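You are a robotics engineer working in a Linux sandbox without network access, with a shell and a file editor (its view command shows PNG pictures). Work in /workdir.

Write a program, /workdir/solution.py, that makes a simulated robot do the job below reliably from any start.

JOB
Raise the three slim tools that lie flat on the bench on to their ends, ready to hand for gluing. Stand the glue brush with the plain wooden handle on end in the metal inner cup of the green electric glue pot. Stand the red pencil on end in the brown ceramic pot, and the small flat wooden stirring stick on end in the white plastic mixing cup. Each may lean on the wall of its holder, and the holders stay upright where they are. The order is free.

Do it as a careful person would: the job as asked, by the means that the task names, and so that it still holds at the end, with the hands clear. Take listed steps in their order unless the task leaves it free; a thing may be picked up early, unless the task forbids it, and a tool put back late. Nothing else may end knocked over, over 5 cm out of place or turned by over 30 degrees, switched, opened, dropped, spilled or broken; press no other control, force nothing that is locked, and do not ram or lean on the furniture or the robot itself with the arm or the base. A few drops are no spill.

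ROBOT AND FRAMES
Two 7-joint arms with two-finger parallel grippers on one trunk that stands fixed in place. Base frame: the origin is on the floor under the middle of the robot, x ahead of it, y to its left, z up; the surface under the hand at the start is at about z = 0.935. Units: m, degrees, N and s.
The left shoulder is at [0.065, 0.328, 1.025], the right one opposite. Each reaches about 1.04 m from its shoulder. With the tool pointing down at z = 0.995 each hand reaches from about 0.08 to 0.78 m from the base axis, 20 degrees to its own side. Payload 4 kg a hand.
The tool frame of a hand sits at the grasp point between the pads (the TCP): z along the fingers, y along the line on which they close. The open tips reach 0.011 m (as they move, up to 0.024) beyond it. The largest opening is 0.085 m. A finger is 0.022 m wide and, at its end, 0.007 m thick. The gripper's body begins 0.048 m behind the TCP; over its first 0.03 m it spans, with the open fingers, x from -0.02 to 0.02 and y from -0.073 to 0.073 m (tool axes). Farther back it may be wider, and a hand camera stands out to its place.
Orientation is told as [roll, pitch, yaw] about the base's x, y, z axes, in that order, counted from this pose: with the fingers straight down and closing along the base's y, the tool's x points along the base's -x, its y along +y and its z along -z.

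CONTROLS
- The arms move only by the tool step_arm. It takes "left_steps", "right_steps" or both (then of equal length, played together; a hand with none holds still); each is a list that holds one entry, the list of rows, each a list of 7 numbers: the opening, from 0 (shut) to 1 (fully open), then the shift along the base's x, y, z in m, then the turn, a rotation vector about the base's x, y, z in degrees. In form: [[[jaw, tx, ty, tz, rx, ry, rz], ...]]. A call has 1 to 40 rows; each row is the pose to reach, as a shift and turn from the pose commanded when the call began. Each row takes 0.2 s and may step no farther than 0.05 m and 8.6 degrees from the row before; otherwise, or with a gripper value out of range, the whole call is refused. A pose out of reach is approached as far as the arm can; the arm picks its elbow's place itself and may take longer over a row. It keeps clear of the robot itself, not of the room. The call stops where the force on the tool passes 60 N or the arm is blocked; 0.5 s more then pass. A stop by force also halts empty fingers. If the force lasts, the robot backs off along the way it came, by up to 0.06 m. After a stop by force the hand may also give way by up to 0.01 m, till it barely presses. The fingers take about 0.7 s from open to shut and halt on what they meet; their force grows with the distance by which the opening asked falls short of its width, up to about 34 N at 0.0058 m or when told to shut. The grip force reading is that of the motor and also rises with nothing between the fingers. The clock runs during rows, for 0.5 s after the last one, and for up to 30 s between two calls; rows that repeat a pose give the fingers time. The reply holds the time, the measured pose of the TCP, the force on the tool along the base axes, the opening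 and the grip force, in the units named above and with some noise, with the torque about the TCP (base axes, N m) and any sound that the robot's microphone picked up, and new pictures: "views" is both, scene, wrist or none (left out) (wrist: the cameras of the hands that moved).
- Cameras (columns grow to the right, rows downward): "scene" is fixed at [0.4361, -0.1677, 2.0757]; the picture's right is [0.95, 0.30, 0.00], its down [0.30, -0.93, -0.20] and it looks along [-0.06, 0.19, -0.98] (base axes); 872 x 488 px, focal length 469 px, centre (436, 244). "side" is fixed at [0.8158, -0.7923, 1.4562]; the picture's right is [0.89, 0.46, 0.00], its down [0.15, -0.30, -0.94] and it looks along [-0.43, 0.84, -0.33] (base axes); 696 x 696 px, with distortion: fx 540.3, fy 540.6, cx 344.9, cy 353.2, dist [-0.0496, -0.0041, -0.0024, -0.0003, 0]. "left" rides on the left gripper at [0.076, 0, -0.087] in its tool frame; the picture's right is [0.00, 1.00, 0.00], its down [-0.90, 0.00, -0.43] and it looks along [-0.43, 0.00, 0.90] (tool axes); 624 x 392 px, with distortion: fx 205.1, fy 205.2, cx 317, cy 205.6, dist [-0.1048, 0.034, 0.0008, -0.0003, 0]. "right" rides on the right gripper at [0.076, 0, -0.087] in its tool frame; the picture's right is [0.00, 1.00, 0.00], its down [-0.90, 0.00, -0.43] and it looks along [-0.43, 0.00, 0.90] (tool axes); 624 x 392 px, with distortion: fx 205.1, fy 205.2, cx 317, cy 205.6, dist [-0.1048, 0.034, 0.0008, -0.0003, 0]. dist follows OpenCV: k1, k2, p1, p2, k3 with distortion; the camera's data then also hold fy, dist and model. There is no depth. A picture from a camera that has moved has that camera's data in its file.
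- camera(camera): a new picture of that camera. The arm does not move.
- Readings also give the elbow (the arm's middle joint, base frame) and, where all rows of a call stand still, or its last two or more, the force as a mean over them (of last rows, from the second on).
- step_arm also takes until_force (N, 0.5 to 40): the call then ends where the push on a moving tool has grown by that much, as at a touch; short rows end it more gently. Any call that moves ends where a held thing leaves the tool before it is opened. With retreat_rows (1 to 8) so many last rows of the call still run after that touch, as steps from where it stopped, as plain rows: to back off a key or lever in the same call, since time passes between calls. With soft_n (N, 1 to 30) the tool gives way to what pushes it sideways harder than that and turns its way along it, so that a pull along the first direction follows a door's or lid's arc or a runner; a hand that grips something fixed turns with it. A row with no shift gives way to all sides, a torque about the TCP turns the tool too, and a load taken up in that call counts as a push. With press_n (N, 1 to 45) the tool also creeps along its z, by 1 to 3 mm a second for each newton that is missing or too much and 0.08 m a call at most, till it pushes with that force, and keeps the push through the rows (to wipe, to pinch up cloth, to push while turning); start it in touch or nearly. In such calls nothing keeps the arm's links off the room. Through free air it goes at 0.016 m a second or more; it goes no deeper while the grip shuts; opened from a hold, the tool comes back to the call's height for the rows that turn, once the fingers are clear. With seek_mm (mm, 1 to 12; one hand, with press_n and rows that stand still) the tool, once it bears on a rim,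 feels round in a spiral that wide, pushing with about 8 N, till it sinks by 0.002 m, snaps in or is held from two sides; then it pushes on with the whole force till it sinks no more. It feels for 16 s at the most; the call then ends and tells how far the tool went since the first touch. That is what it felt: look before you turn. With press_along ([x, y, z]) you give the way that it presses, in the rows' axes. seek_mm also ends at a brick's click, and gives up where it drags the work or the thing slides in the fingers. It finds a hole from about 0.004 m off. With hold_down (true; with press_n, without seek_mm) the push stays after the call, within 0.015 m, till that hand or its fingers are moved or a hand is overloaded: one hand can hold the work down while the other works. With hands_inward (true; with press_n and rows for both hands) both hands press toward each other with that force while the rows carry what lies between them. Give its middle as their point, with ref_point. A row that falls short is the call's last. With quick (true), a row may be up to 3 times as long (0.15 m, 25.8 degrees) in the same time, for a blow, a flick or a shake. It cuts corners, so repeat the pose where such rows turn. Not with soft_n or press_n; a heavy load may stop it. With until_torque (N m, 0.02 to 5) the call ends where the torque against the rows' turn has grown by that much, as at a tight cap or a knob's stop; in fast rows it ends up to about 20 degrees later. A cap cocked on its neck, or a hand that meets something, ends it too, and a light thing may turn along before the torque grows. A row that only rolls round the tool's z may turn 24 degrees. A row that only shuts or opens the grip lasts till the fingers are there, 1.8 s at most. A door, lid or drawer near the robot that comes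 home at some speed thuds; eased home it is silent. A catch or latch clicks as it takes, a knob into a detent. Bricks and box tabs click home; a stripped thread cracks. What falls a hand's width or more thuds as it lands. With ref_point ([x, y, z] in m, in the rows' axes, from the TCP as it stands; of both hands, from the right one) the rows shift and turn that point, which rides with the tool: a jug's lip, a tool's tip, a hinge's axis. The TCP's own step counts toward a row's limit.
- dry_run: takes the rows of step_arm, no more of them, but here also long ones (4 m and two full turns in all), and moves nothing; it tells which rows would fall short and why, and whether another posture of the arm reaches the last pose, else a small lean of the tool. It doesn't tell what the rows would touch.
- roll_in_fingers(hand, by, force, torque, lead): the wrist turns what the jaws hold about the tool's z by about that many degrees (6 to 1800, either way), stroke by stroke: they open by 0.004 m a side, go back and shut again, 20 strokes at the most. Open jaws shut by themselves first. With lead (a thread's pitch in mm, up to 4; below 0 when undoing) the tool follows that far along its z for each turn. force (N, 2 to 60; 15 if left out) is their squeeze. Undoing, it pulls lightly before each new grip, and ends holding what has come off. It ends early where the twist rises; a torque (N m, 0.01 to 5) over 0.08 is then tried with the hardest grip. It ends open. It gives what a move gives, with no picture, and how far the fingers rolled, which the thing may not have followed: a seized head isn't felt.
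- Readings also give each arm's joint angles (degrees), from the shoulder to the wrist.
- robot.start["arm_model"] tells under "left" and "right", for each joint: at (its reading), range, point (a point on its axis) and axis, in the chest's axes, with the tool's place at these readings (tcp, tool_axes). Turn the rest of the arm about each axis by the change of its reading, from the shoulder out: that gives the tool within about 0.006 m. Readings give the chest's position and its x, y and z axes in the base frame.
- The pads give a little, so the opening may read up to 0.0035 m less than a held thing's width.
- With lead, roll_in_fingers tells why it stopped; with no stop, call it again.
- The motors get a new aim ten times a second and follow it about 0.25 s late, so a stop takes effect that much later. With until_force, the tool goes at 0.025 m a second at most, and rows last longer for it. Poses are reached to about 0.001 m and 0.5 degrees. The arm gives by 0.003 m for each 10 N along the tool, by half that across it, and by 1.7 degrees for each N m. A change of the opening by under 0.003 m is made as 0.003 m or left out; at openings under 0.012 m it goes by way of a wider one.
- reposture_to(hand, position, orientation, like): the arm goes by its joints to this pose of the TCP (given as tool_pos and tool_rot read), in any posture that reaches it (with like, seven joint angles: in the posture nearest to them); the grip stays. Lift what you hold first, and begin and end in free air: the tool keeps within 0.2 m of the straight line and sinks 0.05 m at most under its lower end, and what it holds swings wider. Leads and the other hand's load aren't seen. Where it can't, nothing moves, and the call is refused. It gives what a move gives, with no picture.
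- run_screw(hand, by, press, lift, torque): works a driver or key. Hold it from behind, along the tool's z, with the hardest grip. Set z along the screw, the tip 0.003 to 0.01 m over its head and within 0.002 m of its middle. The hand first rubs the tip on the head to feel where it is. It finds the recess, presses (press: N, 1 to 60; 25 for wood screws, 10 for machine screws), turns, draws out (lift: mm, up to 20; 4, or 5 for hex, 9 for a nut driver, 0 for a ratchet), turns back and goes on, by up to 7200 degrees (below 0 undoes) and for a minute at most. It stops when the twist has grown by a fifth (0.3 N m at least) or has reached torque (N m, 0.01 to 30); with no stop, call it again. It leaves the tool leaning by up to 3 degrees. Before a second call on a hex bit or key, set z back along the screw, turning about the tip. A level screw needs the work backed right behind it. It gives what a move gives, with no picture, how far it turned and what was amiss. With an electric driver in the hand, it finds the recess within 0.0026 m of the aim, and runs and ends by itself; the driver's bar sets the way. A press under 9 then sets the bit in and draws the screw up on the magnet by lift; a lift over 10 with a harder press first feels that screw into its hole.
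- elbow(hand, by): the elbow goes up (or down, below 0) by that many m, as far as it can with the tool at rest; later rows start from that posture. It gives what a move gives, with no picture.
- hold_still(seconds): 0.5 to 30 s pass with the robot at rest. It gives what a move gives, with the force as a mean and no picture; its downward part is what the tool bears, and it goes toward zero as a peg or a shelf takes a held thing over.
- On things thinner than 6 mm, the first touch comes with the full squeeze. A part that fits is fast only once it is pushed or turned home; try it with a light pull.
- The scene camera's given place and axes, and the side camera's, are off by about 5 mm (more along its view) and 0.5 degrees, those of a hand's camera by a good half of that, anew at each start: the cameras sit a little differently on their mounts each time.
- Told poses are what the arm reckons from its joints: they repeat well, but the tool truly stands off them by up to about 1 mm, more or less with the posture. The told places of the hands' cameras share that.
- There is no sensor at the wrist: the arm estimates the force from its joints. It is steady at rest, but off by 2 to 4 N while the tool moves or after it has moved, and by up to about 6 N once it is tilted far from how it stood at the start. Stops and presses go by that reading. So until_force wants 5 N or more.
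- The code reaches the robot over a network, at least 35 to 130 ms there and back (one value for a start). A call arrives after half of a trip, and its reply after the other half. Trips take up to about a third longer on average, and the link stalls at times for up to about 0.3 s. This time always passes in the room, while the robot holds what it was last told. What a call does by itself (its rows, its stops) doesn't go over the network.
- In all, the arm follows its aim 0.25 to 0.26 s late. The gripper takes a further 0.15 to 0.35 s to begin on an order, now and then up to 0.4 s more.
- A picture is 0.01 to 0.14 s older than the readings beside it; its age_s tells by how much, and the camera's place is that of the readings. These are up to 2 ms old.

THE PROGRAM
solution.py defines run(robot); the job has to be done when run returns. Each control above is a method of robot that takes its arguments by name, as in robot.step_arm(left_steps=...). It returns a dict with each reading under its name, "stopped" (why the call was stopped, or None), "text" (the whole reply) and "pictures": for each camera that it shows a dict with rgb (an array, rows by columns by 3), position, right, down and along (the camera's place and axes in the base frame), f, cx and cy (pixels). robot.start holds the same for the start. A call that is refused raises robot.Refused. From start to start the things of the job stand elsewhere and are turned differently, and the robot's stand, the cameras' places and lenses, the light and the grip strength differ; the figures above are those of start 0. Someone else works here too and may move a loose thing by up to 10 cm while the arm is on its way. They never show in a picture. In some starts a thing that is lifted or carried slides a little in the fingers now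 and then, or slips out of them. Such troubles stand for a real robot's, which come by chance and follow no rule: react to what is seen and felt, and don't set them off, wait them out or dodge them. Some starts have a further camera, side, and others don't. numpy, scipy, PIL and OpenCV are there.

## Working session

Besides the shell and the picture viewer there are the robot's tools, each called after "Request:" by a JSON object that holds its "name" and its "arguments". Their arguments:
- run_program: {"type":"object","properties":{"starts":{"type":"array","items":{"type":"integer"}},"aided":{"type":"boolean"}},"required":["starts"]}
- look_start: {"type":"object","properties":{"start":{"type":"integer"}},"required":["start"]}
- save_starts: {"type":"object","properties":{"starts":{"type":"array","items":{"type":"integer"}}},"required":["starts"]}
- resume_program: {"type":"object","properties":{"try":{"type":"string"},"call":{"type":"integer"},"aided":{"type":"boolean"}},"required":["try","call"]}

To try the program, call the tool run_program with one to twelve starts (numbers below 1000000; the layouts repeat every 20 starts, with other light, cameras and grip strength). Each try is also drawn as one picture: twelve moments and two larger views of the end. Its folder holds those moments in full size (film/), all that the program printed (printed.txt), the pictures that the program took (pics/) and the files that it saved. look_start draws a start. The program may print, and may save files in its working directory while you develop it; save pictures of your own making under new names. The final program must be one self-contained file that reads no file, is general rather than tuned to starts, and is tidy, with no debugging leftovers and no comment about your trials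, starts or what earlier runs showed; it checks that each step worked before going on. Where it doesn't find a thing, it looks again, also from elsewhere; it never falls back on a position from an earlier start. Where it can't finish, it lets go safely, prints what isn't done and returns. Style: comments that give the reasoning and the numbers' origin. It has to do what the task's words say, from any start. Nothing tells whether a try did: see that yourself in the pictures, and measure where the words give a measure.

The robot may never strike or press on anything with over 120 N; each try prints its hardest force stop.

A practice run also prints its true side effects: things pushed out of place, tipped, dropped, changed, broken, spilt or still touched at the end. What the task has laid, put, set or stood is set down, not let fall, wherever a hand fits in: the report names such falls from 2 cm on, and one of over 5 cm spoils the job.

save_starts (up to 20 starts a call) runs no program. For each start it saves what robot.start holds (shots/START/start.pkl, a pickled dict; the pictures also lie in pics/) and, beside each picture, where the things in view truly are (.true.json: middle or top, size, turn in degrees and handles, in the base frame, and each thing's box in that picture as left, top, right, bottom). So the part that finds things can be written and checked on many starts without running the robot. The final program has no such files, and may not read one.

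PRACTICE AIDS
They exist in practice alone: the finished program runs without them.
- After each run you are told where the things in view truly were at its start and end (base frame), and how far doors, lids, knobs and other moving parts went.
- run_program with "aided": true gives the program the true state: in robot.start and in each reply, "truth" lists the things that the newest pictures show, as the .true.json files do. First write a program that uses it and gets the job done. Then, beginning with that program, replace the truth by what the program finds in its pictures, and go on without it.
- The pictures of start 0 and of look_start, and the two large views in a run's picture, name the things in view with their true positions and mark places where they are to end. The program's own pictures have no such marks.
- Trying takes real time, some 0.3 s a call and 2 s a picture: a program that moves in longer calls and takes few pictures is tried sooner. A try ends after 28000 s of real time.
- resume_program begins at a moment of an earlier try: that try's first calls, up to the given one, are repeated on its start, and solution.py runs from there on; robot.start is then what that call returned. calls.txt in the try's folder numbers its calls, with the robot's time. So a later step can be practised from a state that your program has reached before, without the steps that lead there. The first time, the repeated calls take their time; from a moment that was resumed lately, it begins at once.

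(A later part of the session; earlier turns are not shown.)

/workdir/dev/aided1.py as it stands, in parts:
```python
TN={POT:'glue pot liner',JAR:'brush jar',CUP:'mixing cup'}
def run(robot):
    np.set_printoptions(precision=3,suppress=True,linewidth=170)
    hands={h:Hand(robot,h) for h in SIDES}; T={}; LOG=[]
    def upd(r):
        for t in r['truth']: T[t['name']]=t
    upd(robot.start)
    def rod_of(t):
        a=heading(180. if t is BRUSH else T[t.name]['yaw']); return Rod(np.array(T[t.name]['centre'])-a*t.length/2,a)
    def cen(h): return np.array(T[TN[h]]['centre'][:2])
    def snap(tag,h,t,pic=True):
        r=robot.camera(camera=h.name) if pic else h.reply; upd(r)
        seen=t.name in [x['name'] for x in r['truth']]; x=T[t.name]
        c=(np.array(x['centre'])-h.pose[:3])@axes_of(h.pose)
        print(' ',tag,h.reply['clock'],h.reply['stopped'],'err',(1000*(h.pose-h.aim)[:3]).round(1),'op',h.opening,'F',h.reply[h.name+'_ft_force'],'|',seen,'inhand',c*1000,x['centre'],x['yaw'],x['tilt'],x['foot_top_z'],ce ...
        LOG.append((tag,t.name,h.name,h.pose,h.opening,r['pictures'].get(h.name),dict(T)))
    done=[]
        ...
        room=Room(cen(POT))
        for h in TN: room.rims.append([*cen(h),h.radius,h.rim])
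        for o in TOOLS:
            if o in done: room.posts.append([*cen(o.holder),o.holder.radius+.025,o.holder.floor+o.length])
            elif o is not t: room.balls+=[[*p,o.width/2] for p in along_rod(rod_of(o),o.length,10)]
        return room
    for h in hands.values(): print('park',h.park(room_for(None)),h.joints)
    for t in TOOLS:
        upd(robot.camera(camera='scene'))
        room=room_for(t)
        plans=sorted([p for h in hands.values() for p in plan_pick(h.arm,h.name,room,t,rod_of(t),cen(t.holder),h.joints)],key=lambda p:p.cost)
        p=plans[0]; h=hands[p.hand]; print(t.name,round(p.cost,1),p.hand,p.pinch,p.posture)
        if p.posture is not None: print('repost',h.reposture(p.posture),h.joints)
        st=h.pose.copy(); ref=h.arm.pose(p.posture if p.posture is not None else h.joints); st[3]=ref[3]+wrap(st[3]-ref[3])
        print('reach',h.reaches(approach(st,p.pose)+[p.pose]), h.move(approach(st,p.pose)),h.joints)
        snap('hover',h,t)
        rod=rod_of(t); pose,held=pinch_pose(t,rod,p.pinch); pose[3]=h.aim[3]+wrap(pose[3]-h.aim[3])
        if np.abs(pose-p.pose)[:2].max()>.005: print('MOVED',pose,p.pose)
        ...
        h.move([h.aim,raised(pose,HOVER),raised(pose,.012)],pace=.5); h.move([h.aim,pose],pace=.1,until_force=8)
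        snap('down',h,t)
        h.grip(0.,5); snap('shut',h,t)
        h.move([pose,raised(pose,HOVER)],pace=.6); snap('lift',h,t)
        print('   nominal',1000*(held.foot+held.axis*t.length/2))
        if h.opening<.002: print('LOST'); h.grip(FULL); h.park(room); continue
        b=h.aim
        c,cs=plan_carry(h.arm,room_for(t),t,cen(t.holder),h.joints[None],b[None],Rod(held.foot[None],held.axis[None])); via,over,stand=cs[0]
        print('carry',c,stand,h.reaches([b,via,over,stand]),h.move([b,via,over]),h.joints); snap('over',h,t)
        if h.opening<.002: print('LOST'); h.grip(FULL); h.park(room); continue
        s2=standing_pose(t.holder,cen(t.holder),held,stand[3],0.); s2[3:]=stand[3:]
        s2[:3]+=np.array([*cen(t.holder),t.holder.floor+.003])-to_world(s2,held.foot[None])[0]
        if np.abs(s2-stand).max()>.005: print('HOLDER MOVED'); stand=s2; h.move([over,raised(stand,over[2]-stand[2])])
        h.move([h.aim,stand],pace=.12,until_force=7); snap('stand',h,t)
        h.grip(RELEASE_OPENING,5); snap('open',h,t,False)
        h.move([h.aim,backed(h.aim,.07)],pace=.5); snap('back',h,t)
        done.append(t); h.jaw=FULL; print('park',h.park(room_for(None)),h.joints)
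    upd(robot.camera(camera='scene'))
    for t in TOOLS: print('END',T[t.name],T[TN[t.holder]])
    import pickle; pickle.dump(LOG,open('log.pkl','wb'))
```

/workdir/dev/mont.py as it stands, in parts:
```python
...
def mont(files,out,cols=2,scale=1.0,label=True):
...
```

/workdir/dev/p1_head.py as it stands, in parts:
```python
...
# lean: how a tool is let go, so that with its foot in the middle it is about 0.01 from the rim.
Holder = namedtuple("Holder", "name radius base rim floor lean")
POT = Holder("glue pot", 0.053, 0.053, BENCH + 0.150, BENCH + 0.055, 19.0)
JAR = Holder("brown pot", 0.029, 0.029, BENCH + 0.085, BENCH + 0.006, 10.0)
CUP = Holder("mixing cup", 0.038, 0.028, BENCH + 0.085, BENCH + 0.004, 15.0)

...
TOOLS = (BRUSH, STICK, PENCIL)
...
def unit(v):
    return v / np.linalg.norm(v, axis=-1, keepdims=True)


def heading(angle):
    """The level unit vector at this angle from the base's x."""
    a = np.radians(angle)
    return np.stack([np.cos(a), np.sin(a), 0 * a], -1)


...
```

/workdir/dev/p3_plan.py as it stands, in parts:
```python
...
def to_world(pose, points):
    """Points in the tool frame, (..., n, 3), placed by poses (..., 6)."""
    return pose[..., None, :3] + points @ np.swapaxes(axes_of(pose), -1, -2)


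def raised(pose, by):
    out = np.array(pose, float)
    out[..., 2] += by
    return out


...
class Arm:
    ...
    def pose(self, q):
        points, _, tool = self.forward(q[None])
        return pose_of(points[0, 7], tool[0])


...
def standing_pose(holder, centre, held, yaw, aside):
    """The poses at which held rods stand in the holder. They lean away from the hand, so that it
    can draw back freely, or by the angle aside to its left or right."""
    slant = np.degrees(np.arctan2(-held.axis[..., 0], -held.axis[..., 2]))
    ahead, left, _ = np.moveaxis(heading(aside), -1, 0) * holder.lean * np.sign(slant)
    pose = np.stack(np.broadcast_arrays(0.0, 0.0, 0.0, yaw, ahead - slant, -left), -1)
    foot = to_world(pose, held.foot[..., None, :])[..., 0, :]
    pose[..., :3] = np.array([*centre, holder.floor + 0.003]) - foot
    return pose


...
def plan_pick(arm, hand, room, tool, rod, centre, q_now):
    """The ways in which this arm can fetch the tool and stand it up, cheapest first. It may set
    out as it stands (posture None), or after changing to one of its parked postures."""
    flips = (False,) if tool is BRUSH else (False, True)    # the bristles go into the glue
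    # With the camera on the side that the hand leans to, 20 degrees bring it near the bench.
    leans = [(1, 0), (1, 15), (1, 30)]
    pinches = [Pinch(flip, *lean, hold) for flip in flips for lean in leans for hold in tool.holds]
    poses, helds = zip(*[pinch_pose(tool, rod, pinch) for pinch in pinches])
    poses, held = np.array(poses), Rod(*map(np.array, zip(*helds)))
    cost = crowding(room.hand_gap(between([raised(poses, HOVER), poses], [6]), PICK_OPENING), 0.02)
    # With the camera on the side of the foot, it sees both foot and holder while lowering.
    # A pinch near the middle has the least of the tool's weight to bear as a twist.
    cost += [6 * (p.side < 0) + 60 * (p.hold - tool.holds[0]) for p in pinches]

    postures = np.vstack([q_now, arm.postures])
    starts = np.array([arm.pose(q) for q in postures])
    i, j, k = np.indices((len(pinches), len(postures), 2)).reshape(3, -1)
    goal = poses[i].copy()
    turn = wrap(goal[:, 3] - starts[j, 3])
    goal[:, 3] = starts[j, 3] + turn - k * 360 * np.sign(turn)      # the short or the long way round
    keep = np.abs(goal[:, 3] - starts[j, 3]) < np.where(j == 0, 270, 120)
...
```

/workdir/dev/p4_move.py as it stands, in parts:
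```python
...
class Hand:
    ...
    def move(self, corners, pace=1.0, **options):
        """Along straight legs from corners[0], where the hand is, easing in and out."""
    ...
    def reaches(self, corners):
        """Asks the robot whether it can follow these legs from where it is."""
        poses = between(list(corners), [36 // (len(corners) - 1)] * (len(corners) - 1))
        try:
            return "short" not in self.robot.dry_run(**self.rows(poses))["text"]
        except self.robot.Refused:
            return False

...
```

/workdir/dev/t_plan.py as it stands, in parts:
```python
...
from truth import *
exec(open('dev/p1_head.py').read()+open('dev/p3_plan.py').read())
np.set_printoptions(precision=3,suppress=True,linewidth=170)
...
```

Request:
{"name": "run_program", "arguments": {"starts": [0], "aided": true}}

```text
start 0: the program ran to its end; ended at 106 s after 63 calls; force stops 0; side effects: none; picture: runs/005_start0/film.png
truly, at the start (base frame, m): glue brush middle [0.35, 0.233, 0.943], turned -90.0 degrees; glue pot liner middle [0.775, 0.15, 1.056], turned -90.0 degrees; stirring stick middle [0.369, 0.15, 0.938], turned -177.0 degrees; mixing cup middle [0.439, 0.02, 0.978], turned -39.0 degrees; pencil middle [0.393, -0.207, 0.939], turned 33.0 degrees; brush jar middle [0.423, -0.325, 0.977], turned 175.0 degrees; kitchen scale tare button middle [0.584, 0.425, 0.954], slid to -0.0 (shut 0.0, open 0.002); white keytop middle [0.65, -0.335, 0.956], turned -90.0 degrees; white keytop middle [0.65, -0.37, 0.956], turned -90.0 degrees; white keytop middle [0.65, -0.3, 0.956], turned -90.0 degrees; white keytop middle [0.65, -0.405, 0.956], turned -90.0 degrees; white keytop middle [0.65, -0.44, 0.956], turned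 -90.0 degrees; white keytop middle [0.65, -0.475, 0.956], turned -90.0 degrees; keytop rack middle [0.647, -0.44, 0.95], turned -90.0 degrees; white keytop middle [0.65, -0.51, 0.956], turned -90.0 degrees; white keytop middle [0.65, -0.545, 0.956], turned -90.0 degrees
truly, at the end (base frame, m): glue brush middle [0.775, 0.126, 1.065], turned 105.0 degrees; glue pot liner middle [0.775, 0.15, 1.056], turned -90.0 degrees; stirring stick middle [0.443, -0.001, 1.006], turned -77.0 degrees; mixing cup middle [0.439, 0.02, 0.978], turned -39.0 degrees; pencil middle [0.43, -0.342, 1.015], turned 112.0 degrees; brush jar middle [0.423, -0.325, 0.977], turned 175.0 degrees; kitchen scale tare button middle [0.584, 0.425, 0.954], slid to -0.0 (shut 0.0, open 0.002); polishing rag middle [0.412, 0.745, 0.938], its own corners [[0.301, 0.832, 0.938], [0.328, 0.635, 0.941], [0.523, 0.661, 0.939], [0.499, 0.855, 0.938]], 100% lying open; white keytop middle [0.65, -0.475, 0.956], turned -90.0 degrees; white keytop middle [0.65, -0.44, 0.956], turned -90.0 degrees; white keytop middle [0.65, -0.51, 0.956], turned -90.0 degrees; white keytop middle [0.65, -0.405, 0.956], turned -90.0 degrees; white keytop middle [0.65, -0.545, 0.956], turned -90.0 degrees; white keytop middle [0.65, -0.37, 0.956], turned -90.0 degrees; white keytop middle [0.65, -0.58, 0.956], turned -90.0 degrees; white keytop middle [0.65, -0.335, 0.956], turned -90.0 degrees
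truly, parts that move: kitchen scale tare button slides from 0 (shut) to 2 (open) mm: -0 at the start, -0 to -0 on the way, -0 at the end; glue pot switch turns from -14 (shut) to 14 (open) degrees: -14 at the start, -14 to -14 on the way, -14 at the end; dial turns from 0 (shut) to 355 (open) degrees: 0 at the start, 0 to 0 on the way, 0 at the end; ink pad lid turns from 0 (shut) to 165 (open) degrees: -0 at the start, -0 to -0 on the way, -0 at the end; liner thermometer needle turns from 0 (shut) to 270 (open) degrees: 0 at the start, 0 to 0 on the way, 0 at the end
nch(flip=True, side=1, tilt=15, hold=0.032) None
reach True True [ 41.  -10.1  22.6 114.   -0.1  60.7  14.6]
  hover 80.1 None err [0.2 0.2 0.4] op 0.0853 F [-1.2, 0.5, 0.5] | True inhand [  4.565   0.359 128.526] [0.393, -0.207, 0.939] 33.0 0 [0.935, 0.943] [ 0.423 -0.325]
  down 83.8 None err [ 0.2 -0.1  0.4] op 0.0325 F [-1.8, 1.3, 0.3] | True inhand [30.773 -0.163 32.023] [0.393, -0.207, 0.939] 33.0 0 [0.935, 0.943] [ 0.423 -0.325]
  shut 86.2 None err [ 0.3 -0.1  0.4] op 0.0075 F [-1.9, 1.4, 0.4] | True inhand [30.692 -0.218 32.001] [0.393, -0.207, 0.939] 33.0 1 [0.935, 0.943] [ 0.423 -0.325]
  lift 88.2 None err [-0.5 -0.3  0.1] op 0.0067 F [-0.6, 0.2, -1.1] | True inhand [30.738  0.891 32.735] [0.393, -0.208, 1.038] 32.0 14 [1.034, 1.043] [ 0.423 -0.325]
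   nominal [31.079 -0.    31.651]
carry [1.433] [  0.423  -0.324   1.07  -67.    -65.     -0.   ] True True [ 58.9  10.7  15.4 103.7  56.3  96.1  60.3]
  over 92.8 None err [0.4 0.2 0.5] op 0.0067 F [-0.4, 0.1, 1.7] | True inhand [31.024  0.616 32.269] [0.43, -0.339, 1.138] 110.0 80 [1.053, 1.224] [ 0.423 -0.325]
  stand 98.4 None err [ 0.3 -0.5 -0.1] op 0.0067 F [-0.5, 2.1, 0.8] | True inhand [30.291  0.589 32.357] [0.43, -0.34, 1.029] 111.0 81 [0.943, 1.114] [ 0.423 -0.325]
  open 100.6 None err [ 0.2 -0.5 -0. ] op 0.04 F [-0.5, 2.0, 0.9] | True inhand [42.291 -0.05  39.999] [0.43, -0.342, 1.015] 112.0 61 [0.938, 1.092] [ 0.423 -0.325]
  back 102.3 None err [0.2 0.4 0.1] op 0.04 F [-0.3, 1.7, -1.3] | True inhand [ 42.171  -0.479 110.804] [0.43, -0.342, 1.015] 112.0 61 [0.938, 1.092] [ 0.423 -0.325]
park True [ 47.1 -16.8  53.9  87.   13.8 102.8 101.8]
END {'name': 'glue brush', 'centre': [0.775, 0.126, 1.065], 'size': [0.016, 0.016, 0.2], 'yaw': 105.0, 'tilt': 43, 'foot_top_z': [0.985, 1.145]} {'name': 'glue pot liner', 'centre': [0.775, 0.15, 1.056], 'size': [0.11, 0.107, 0.143], 'yaw': -90.0, 'tilt': 0, 'foot_top_z': [0.985, 1.128]}
END {'name': 'stirring stick', 'centre': [0.443, -0.001, 1.006], 'size': [0.16, 0.012, 0.006], 'yaw': -77.0, 'tilt': 55, 'foot_top_z': [0.939, 1.073]} {'name': 'mixing cup', 'centre': [0.439, 0.02, 0.978], 'size': [0.078, 0.076, 0.085], 'yaw': -39.0, 'tilt': 0, 'foot_top_z': [0.935, 1.02]}
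END {'name': 'pencil', 'centre': [0.43, -0.342, 1.015], 'size': [0.172, 0.008, 0.008], 'yaw': 112.0, 'tilt': 61, 'foot_top_z': [0.938, 1.092]} {'name': 'brush jar', 'centre': [0.423, -0.325, 0.977], 'size': [0.06, 0.06, 0.085], 'yaw': 175.0, 'tilt': 0, 'foot_top_z': [0.935, 1.02]}
```

```bash
cd /workdir; head -24 runs/005_start0/printed.txt | cut -c1-260; ls runs/005_start0/pics | grep png | tr '\n' ' '; P=runs/005_start0/pics; python3 - <<'E'
import sys,pickle; sys.path.insert(0,'dev'); from mont import *
L=pickle.load(open('runs/005_start0/log.pkl','rb'))
mont([l[5]['rgb'][...,::-1] for l in L if l[0] in('hover','shut','over','stand')],'pics/a.png',4,.75)
E
```

```text
park True [ 66.  -26.5  55.   87.2  22.8 107.2  93.3]
park True [ 52.9 -19.1  55.2  87.   16.2 103.8  84.8]
glue brush 8.9 left Pinch(flip=False, side=1, tilt=15, hold=0.04) None
reach True True [ 30.1 -16.   -0.3 118.6   8.3  64.8 -33.1]
  hover 12.9 None err [-0.5 -0.2  0.2] op 0.0853 F [-0.3, -0.3, 1.2] | True inhand [ 14.608   0.242 126.717] [0.35, 0.233, 0.943] -90.0 90 [0.934, 0.952] [0.775 0.15 ]
  down 16.7 None err [ 0.3 -0.4  0.2] op 0.0319 F [-0.6, 0.5, -0.1] | True inhand [39.548 -0.348 29.874] [0.35, 0.233, 0.943] -90.0 90 [0.934, 0.952] [0.775 0.15 ]
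  shut 18.9 None err [ 0.3 -0.4  0.2] op 0.0133 F [-0.5, 0.5, -0.2] | True inhand [39.548 -0.348 29.874] [0.35, 0.233, 0.943] -90.0 90 [0.935, 0.952] [0.775 0.15 ]
  lift 20.9 None err [-0.5  0.4  0.3] op 0.0133 F [0.4, -1.0, -1.7] | True inhand [40.296  0.453 30.175] [0.35, 0.233, 1.043] -90.0 90 [1.034, 1.052] [0.775 0.15 ]
   nominal [39.841 -0.    29.858]
carry [4.137] [  0.766   0.109   1.134 340.    -65.5    16.454] True True [  45.    22.2   38.    77.5  -26.8   18.9 -147.5]
  over 27.6 None err [-0.1  0.3  0.4] op 0.0133 F [0.9, 0.1, -1.6] | True inhand [40.409 -0.603 30.557] [0.781, 0.118, 1.212] 70.0 19 [1.114, 1.31] [0.775 0.15 ]
  stand 34.0 None err [-0.3  0.   0.1] op 0.0128 F [-0.4, -1.2, 0.6] | True inhand [40.438  0.111 32.783] [0.783, 0.118, 1.086] 76.0 18 [0.988, 1.184] [0.775 0.15 ]
  open 36.3 None err [-0.3 -0.5  0.1] op 0.0403 F [-0.6, -0.9, 0.6] | True inhand [42.59  -7.498 35.175] [0.782, 0.111, 1.081] 69.0 25 [0.986, 1.176] [0.775 0.15 ]
  back 38.0 None err [-0.3  0.3  0.5] op 0.0403 F [2.2, -0.4, -1.5] | True inhand [ 64.541  -1.862 102.496] [0.775, 0.126, 1.065] 105.0 43 [0.985, 1.145] [0.775 0.15 ]
park True [ 109.1    8.6  151.3   86.6   -4.5  101.1 -138.3]
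stirring stick 2.9 left Pinch(flip=False, side=1, tilt=15, hold=0.034) None
reach True True [149.   16.5 125.3 112.   -7.2  64.3 -24.8]
  hover 49.7 None err [-0.6  0.  -0. ] op 0.0847 F [-0.2, 0.3, -0.6] | True inhand [  7.498   0.265 129.865] [0.369, 0.15, 0.938] -177.0 0 [0.935, 0.941] [0.439 0.02 ]
  down 53.5 None err [-0.7  0.3  0.6] op 0.0316 F [0.2, 0.4, -0.1] | True inhand [33.365  0.461 33.815] [0.369, 0.15, 0.938] -177.0 0 [0.935, 0.941] [0.439 0.02 ]
  shut 55.7 None err [-0.7  0.3  0.6] op 0.0119 F [0.1, 0.3, -0.1] | True inhand [33.365  0.461 33.815] [0.369, 0.15, 0.938] -177.0 0 [0.935, 0.941] [0.439 0.02 ]
  lift 57.7 None err [-0.3 -0.5  0.4] op 0.0119 F [0.1, -0.3, -1.6] | True inhand [32.236 -0.349 36.488] [0.369, 0.15, 1.035] -177.0 4 [1.026, 1.043] [0.439 0.02 ]
   nominal [32.752  0.    33.135]
carry [2.569] [  0.441   0.012   1.064 -77.    -60.     -0.   ] True True [119.1 -12.2 100.  108.5 -54.4  49.2 -88.5]
  over 62.8 None err [-0.1  0.7  0.1] op 0.0119 F [1.3, 0.2, -0.4] | True inhand [33.052 -0.294 37.353] [0.444, -0.003, 1.128] -77.0 80 [1.048, 1.207] [0.439 0.02 ]
000_left.png 000_right.png 000_scene.png 000_side.png 004_scene.png 008_left.png 011_left.png 014_left.png 016_left.png 020_left.png 023_left.png 026_left.png 029_scene.png 033_left.png 036_left.png 039_left.png 041_left.png 045_left.png 048_left.png 051_left.png 054_scene.png 057_right.png 061_right.png 063_right.png 066_right.png 069_right.png 072_right.png 075_right.png 078_scene.png 
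```

View /workdir/pics/a.png

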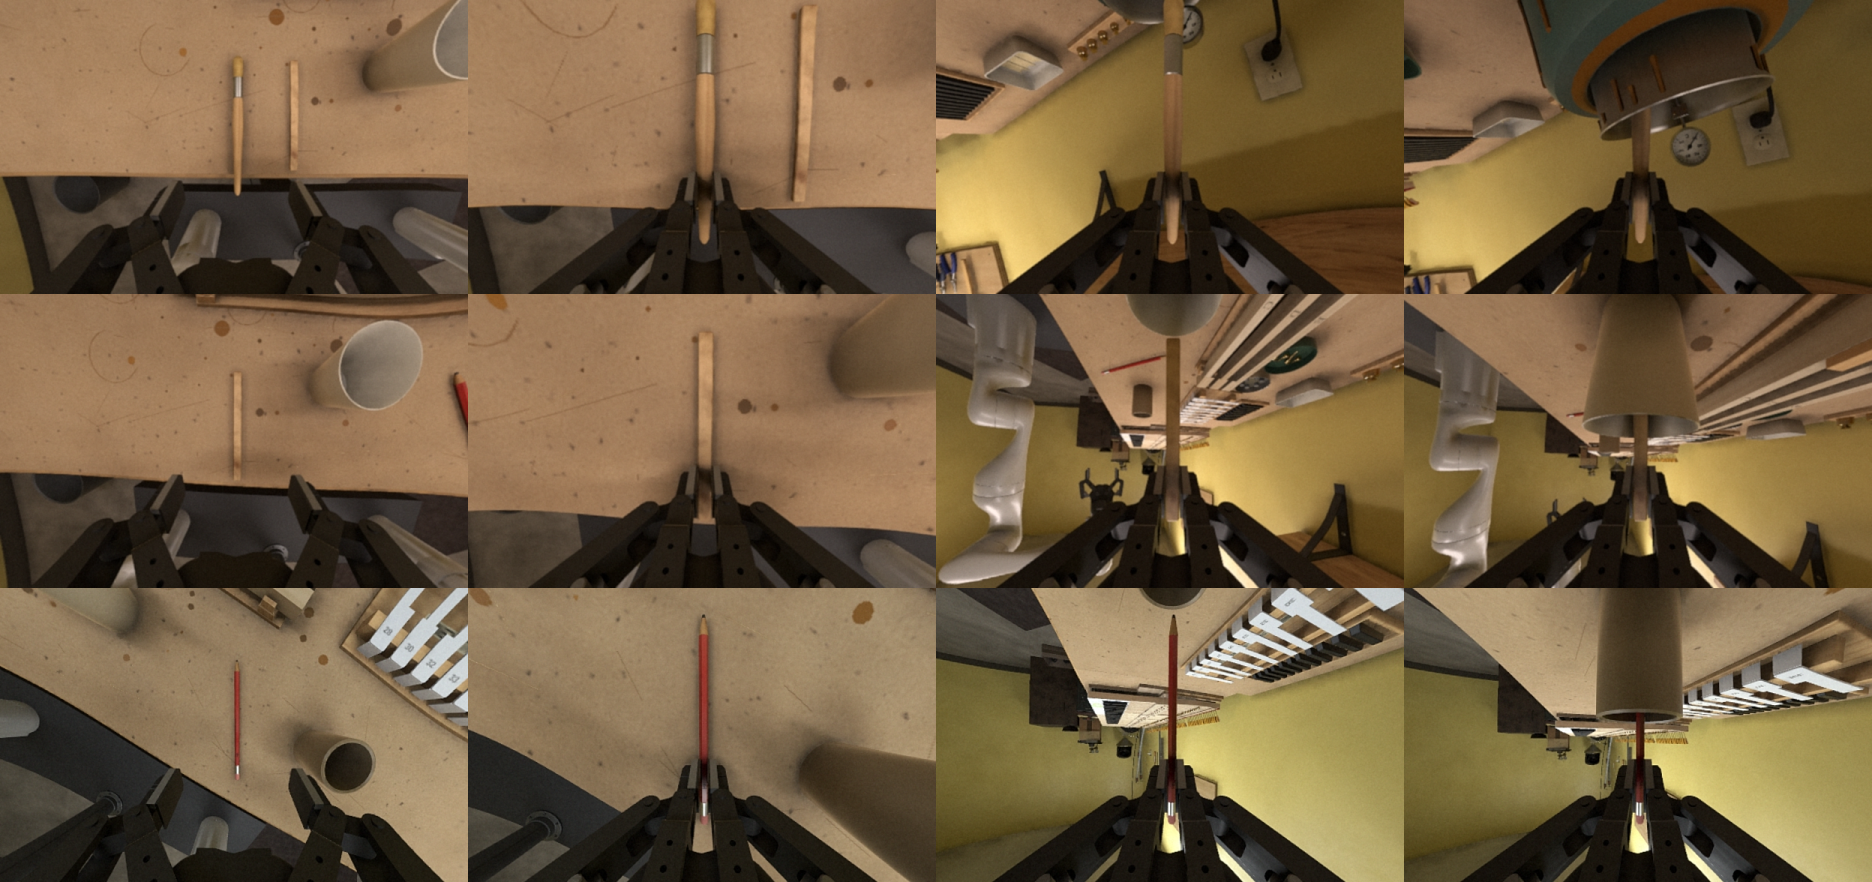

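```bash
cd /workdir; python3 - <<'E'
def edit(f,*pairs):
    s=open(f).read()
    for a,b in pairs:
        assert a in s,a
        s=s.replace(a,b)
    open(f,'w').write(s)
open('dev/ed.py','w').write('''def edit(f,*pairs):
    s=open(f).read()
    for a,b in pairs:
        assert s.count(a)==1,(s.count(a),a)
        s=s.replace(a,b)
    open(f,'w').write(s)
def between(f,a,b,new):
    s=open(f).read(); i=s.index(a); j=s.index(b,i) if b else len(s)
    open(f,'w').write(s[:i]+new+s[j:])
''')
edit('dev/p1_head.py',
('"name radius base rim floor lean"','"name radius base rim floor lean offset"'),
('BENCH + 0.055, 19.0)','BENCH + 0.0535, 12.0, 0.020)'),
('BENCH + 0.006, 10.0)','BENCH + 0.005, 10.0, 0.005)'),
('BENCH + 0.004, 15.0)','BENCH + 0.005, 13.0, 0.012)'))
edit('dev/p3_plan.py',
('''    pose[..., :3] = np.array([*centre, holder.floor + 0.003]) - foot
''','''    lean = unit(to_world(pose, held.axis[..., None, :])[..., 0, :] * [1, 1, 0])
    pose[..., :3] = np.array([*centre, holder.floor + 0.002]) + holder.offset * lean - foot
'''),
('leans = [(1, 0), (1, 15), (1, 30)]','leans = [(1, 0), (1, 15), (1, 30)]; PREF = [0, 15, 30][int(abs(rod.foot[0] + rod.foot[1]) * 1000) % 3]'),
('6 * (p.side < 0)','4 * (p.tilt != PREF)'))
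edit('dev/aided1.py',
("print('carry',c,stand,h.reaches([b,via,over,stand]),h.move([b,via,over]),h.joints); snap('over',h,t)",
 "lk=over.copy(); lk[:3]+=.05*heading(over[3])*-1\n        print('carry',c,stand,h.reaches([b,via,lk,over,stand]),h.move([b,via,lk]),h.joints); snap('look',h,t); c0=cen(t.holder)\n        if h.opening>.002: h.move([lk,raised(over,-.015)]); snap('over',h,t)"),
("""        s2=standing_pose(t.holder,cen(t.holder),held,stand[3],0.); s2[3:]=stand[3:]
        s2[:3]+=np.array([*cen(t.holder),t.holder.floor+.003])-to_world(s2,held.foot[None])[0]
""","""        s2=stand.copy(); s2[:2]+=cen(t.holder)-c00
"""),
("        b=h.aim\n","        b=h.aim; c00=cen(t.holder)\n"),
("h.move([over,raised(stand,over[2]-stand[2])])","h.move([h.aim,raised(stand,h.aim[2]-stand[2])])"),
("    for t in TOOLS: print('END',T[t.name],T[TN[t.holder]])\n",""),
("    import pickle;","    LOG.append(('end',None,None,None,None,r['pictures']['scene'],dict(T)))\n    import pickle;"),
("    upd(robot.camera(camera='scene'))\n    LOG","    r=robot.camera(camera='scene'); upd(r)\n    LOG"),
("        upd(robot.camera(camera='scene'))\n","        r=robot.camera(camera='scene'); upd(r); LOG.append(('scene',t.name,None,None,None,r['pictures']['scene'],dict(T)))\n"),
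("        print(' ',tag","        if 1: LINES.append(' '.join(map(str,(' ',tag"),
("x['foot_top_z'],cen(t.holder))\n","x['foot_top_z'],cen(t.holder)))))\n"),
("LOG=[]","LOG=[]; LINES=[]"),
)
s=open('dev/aided1.py').read()
s=s.replace("def run(robot):\n","def run(robot):\n    def print(*a): LINES.append(' '.join(map(str,a)))\n").replace("open('log.pkl','wb'))","open('log.pkl','wb')); open('lines.txt','w').write('\\n'.join(LINES))")
open('dev/aided1.py','w').write(s)
E
cat dev/p1_head.py dev/p3_plan.py dev/p4_move.py dev/aided1.py > solution.py; python3 -c "import solution"
```

```text
(no output)
```

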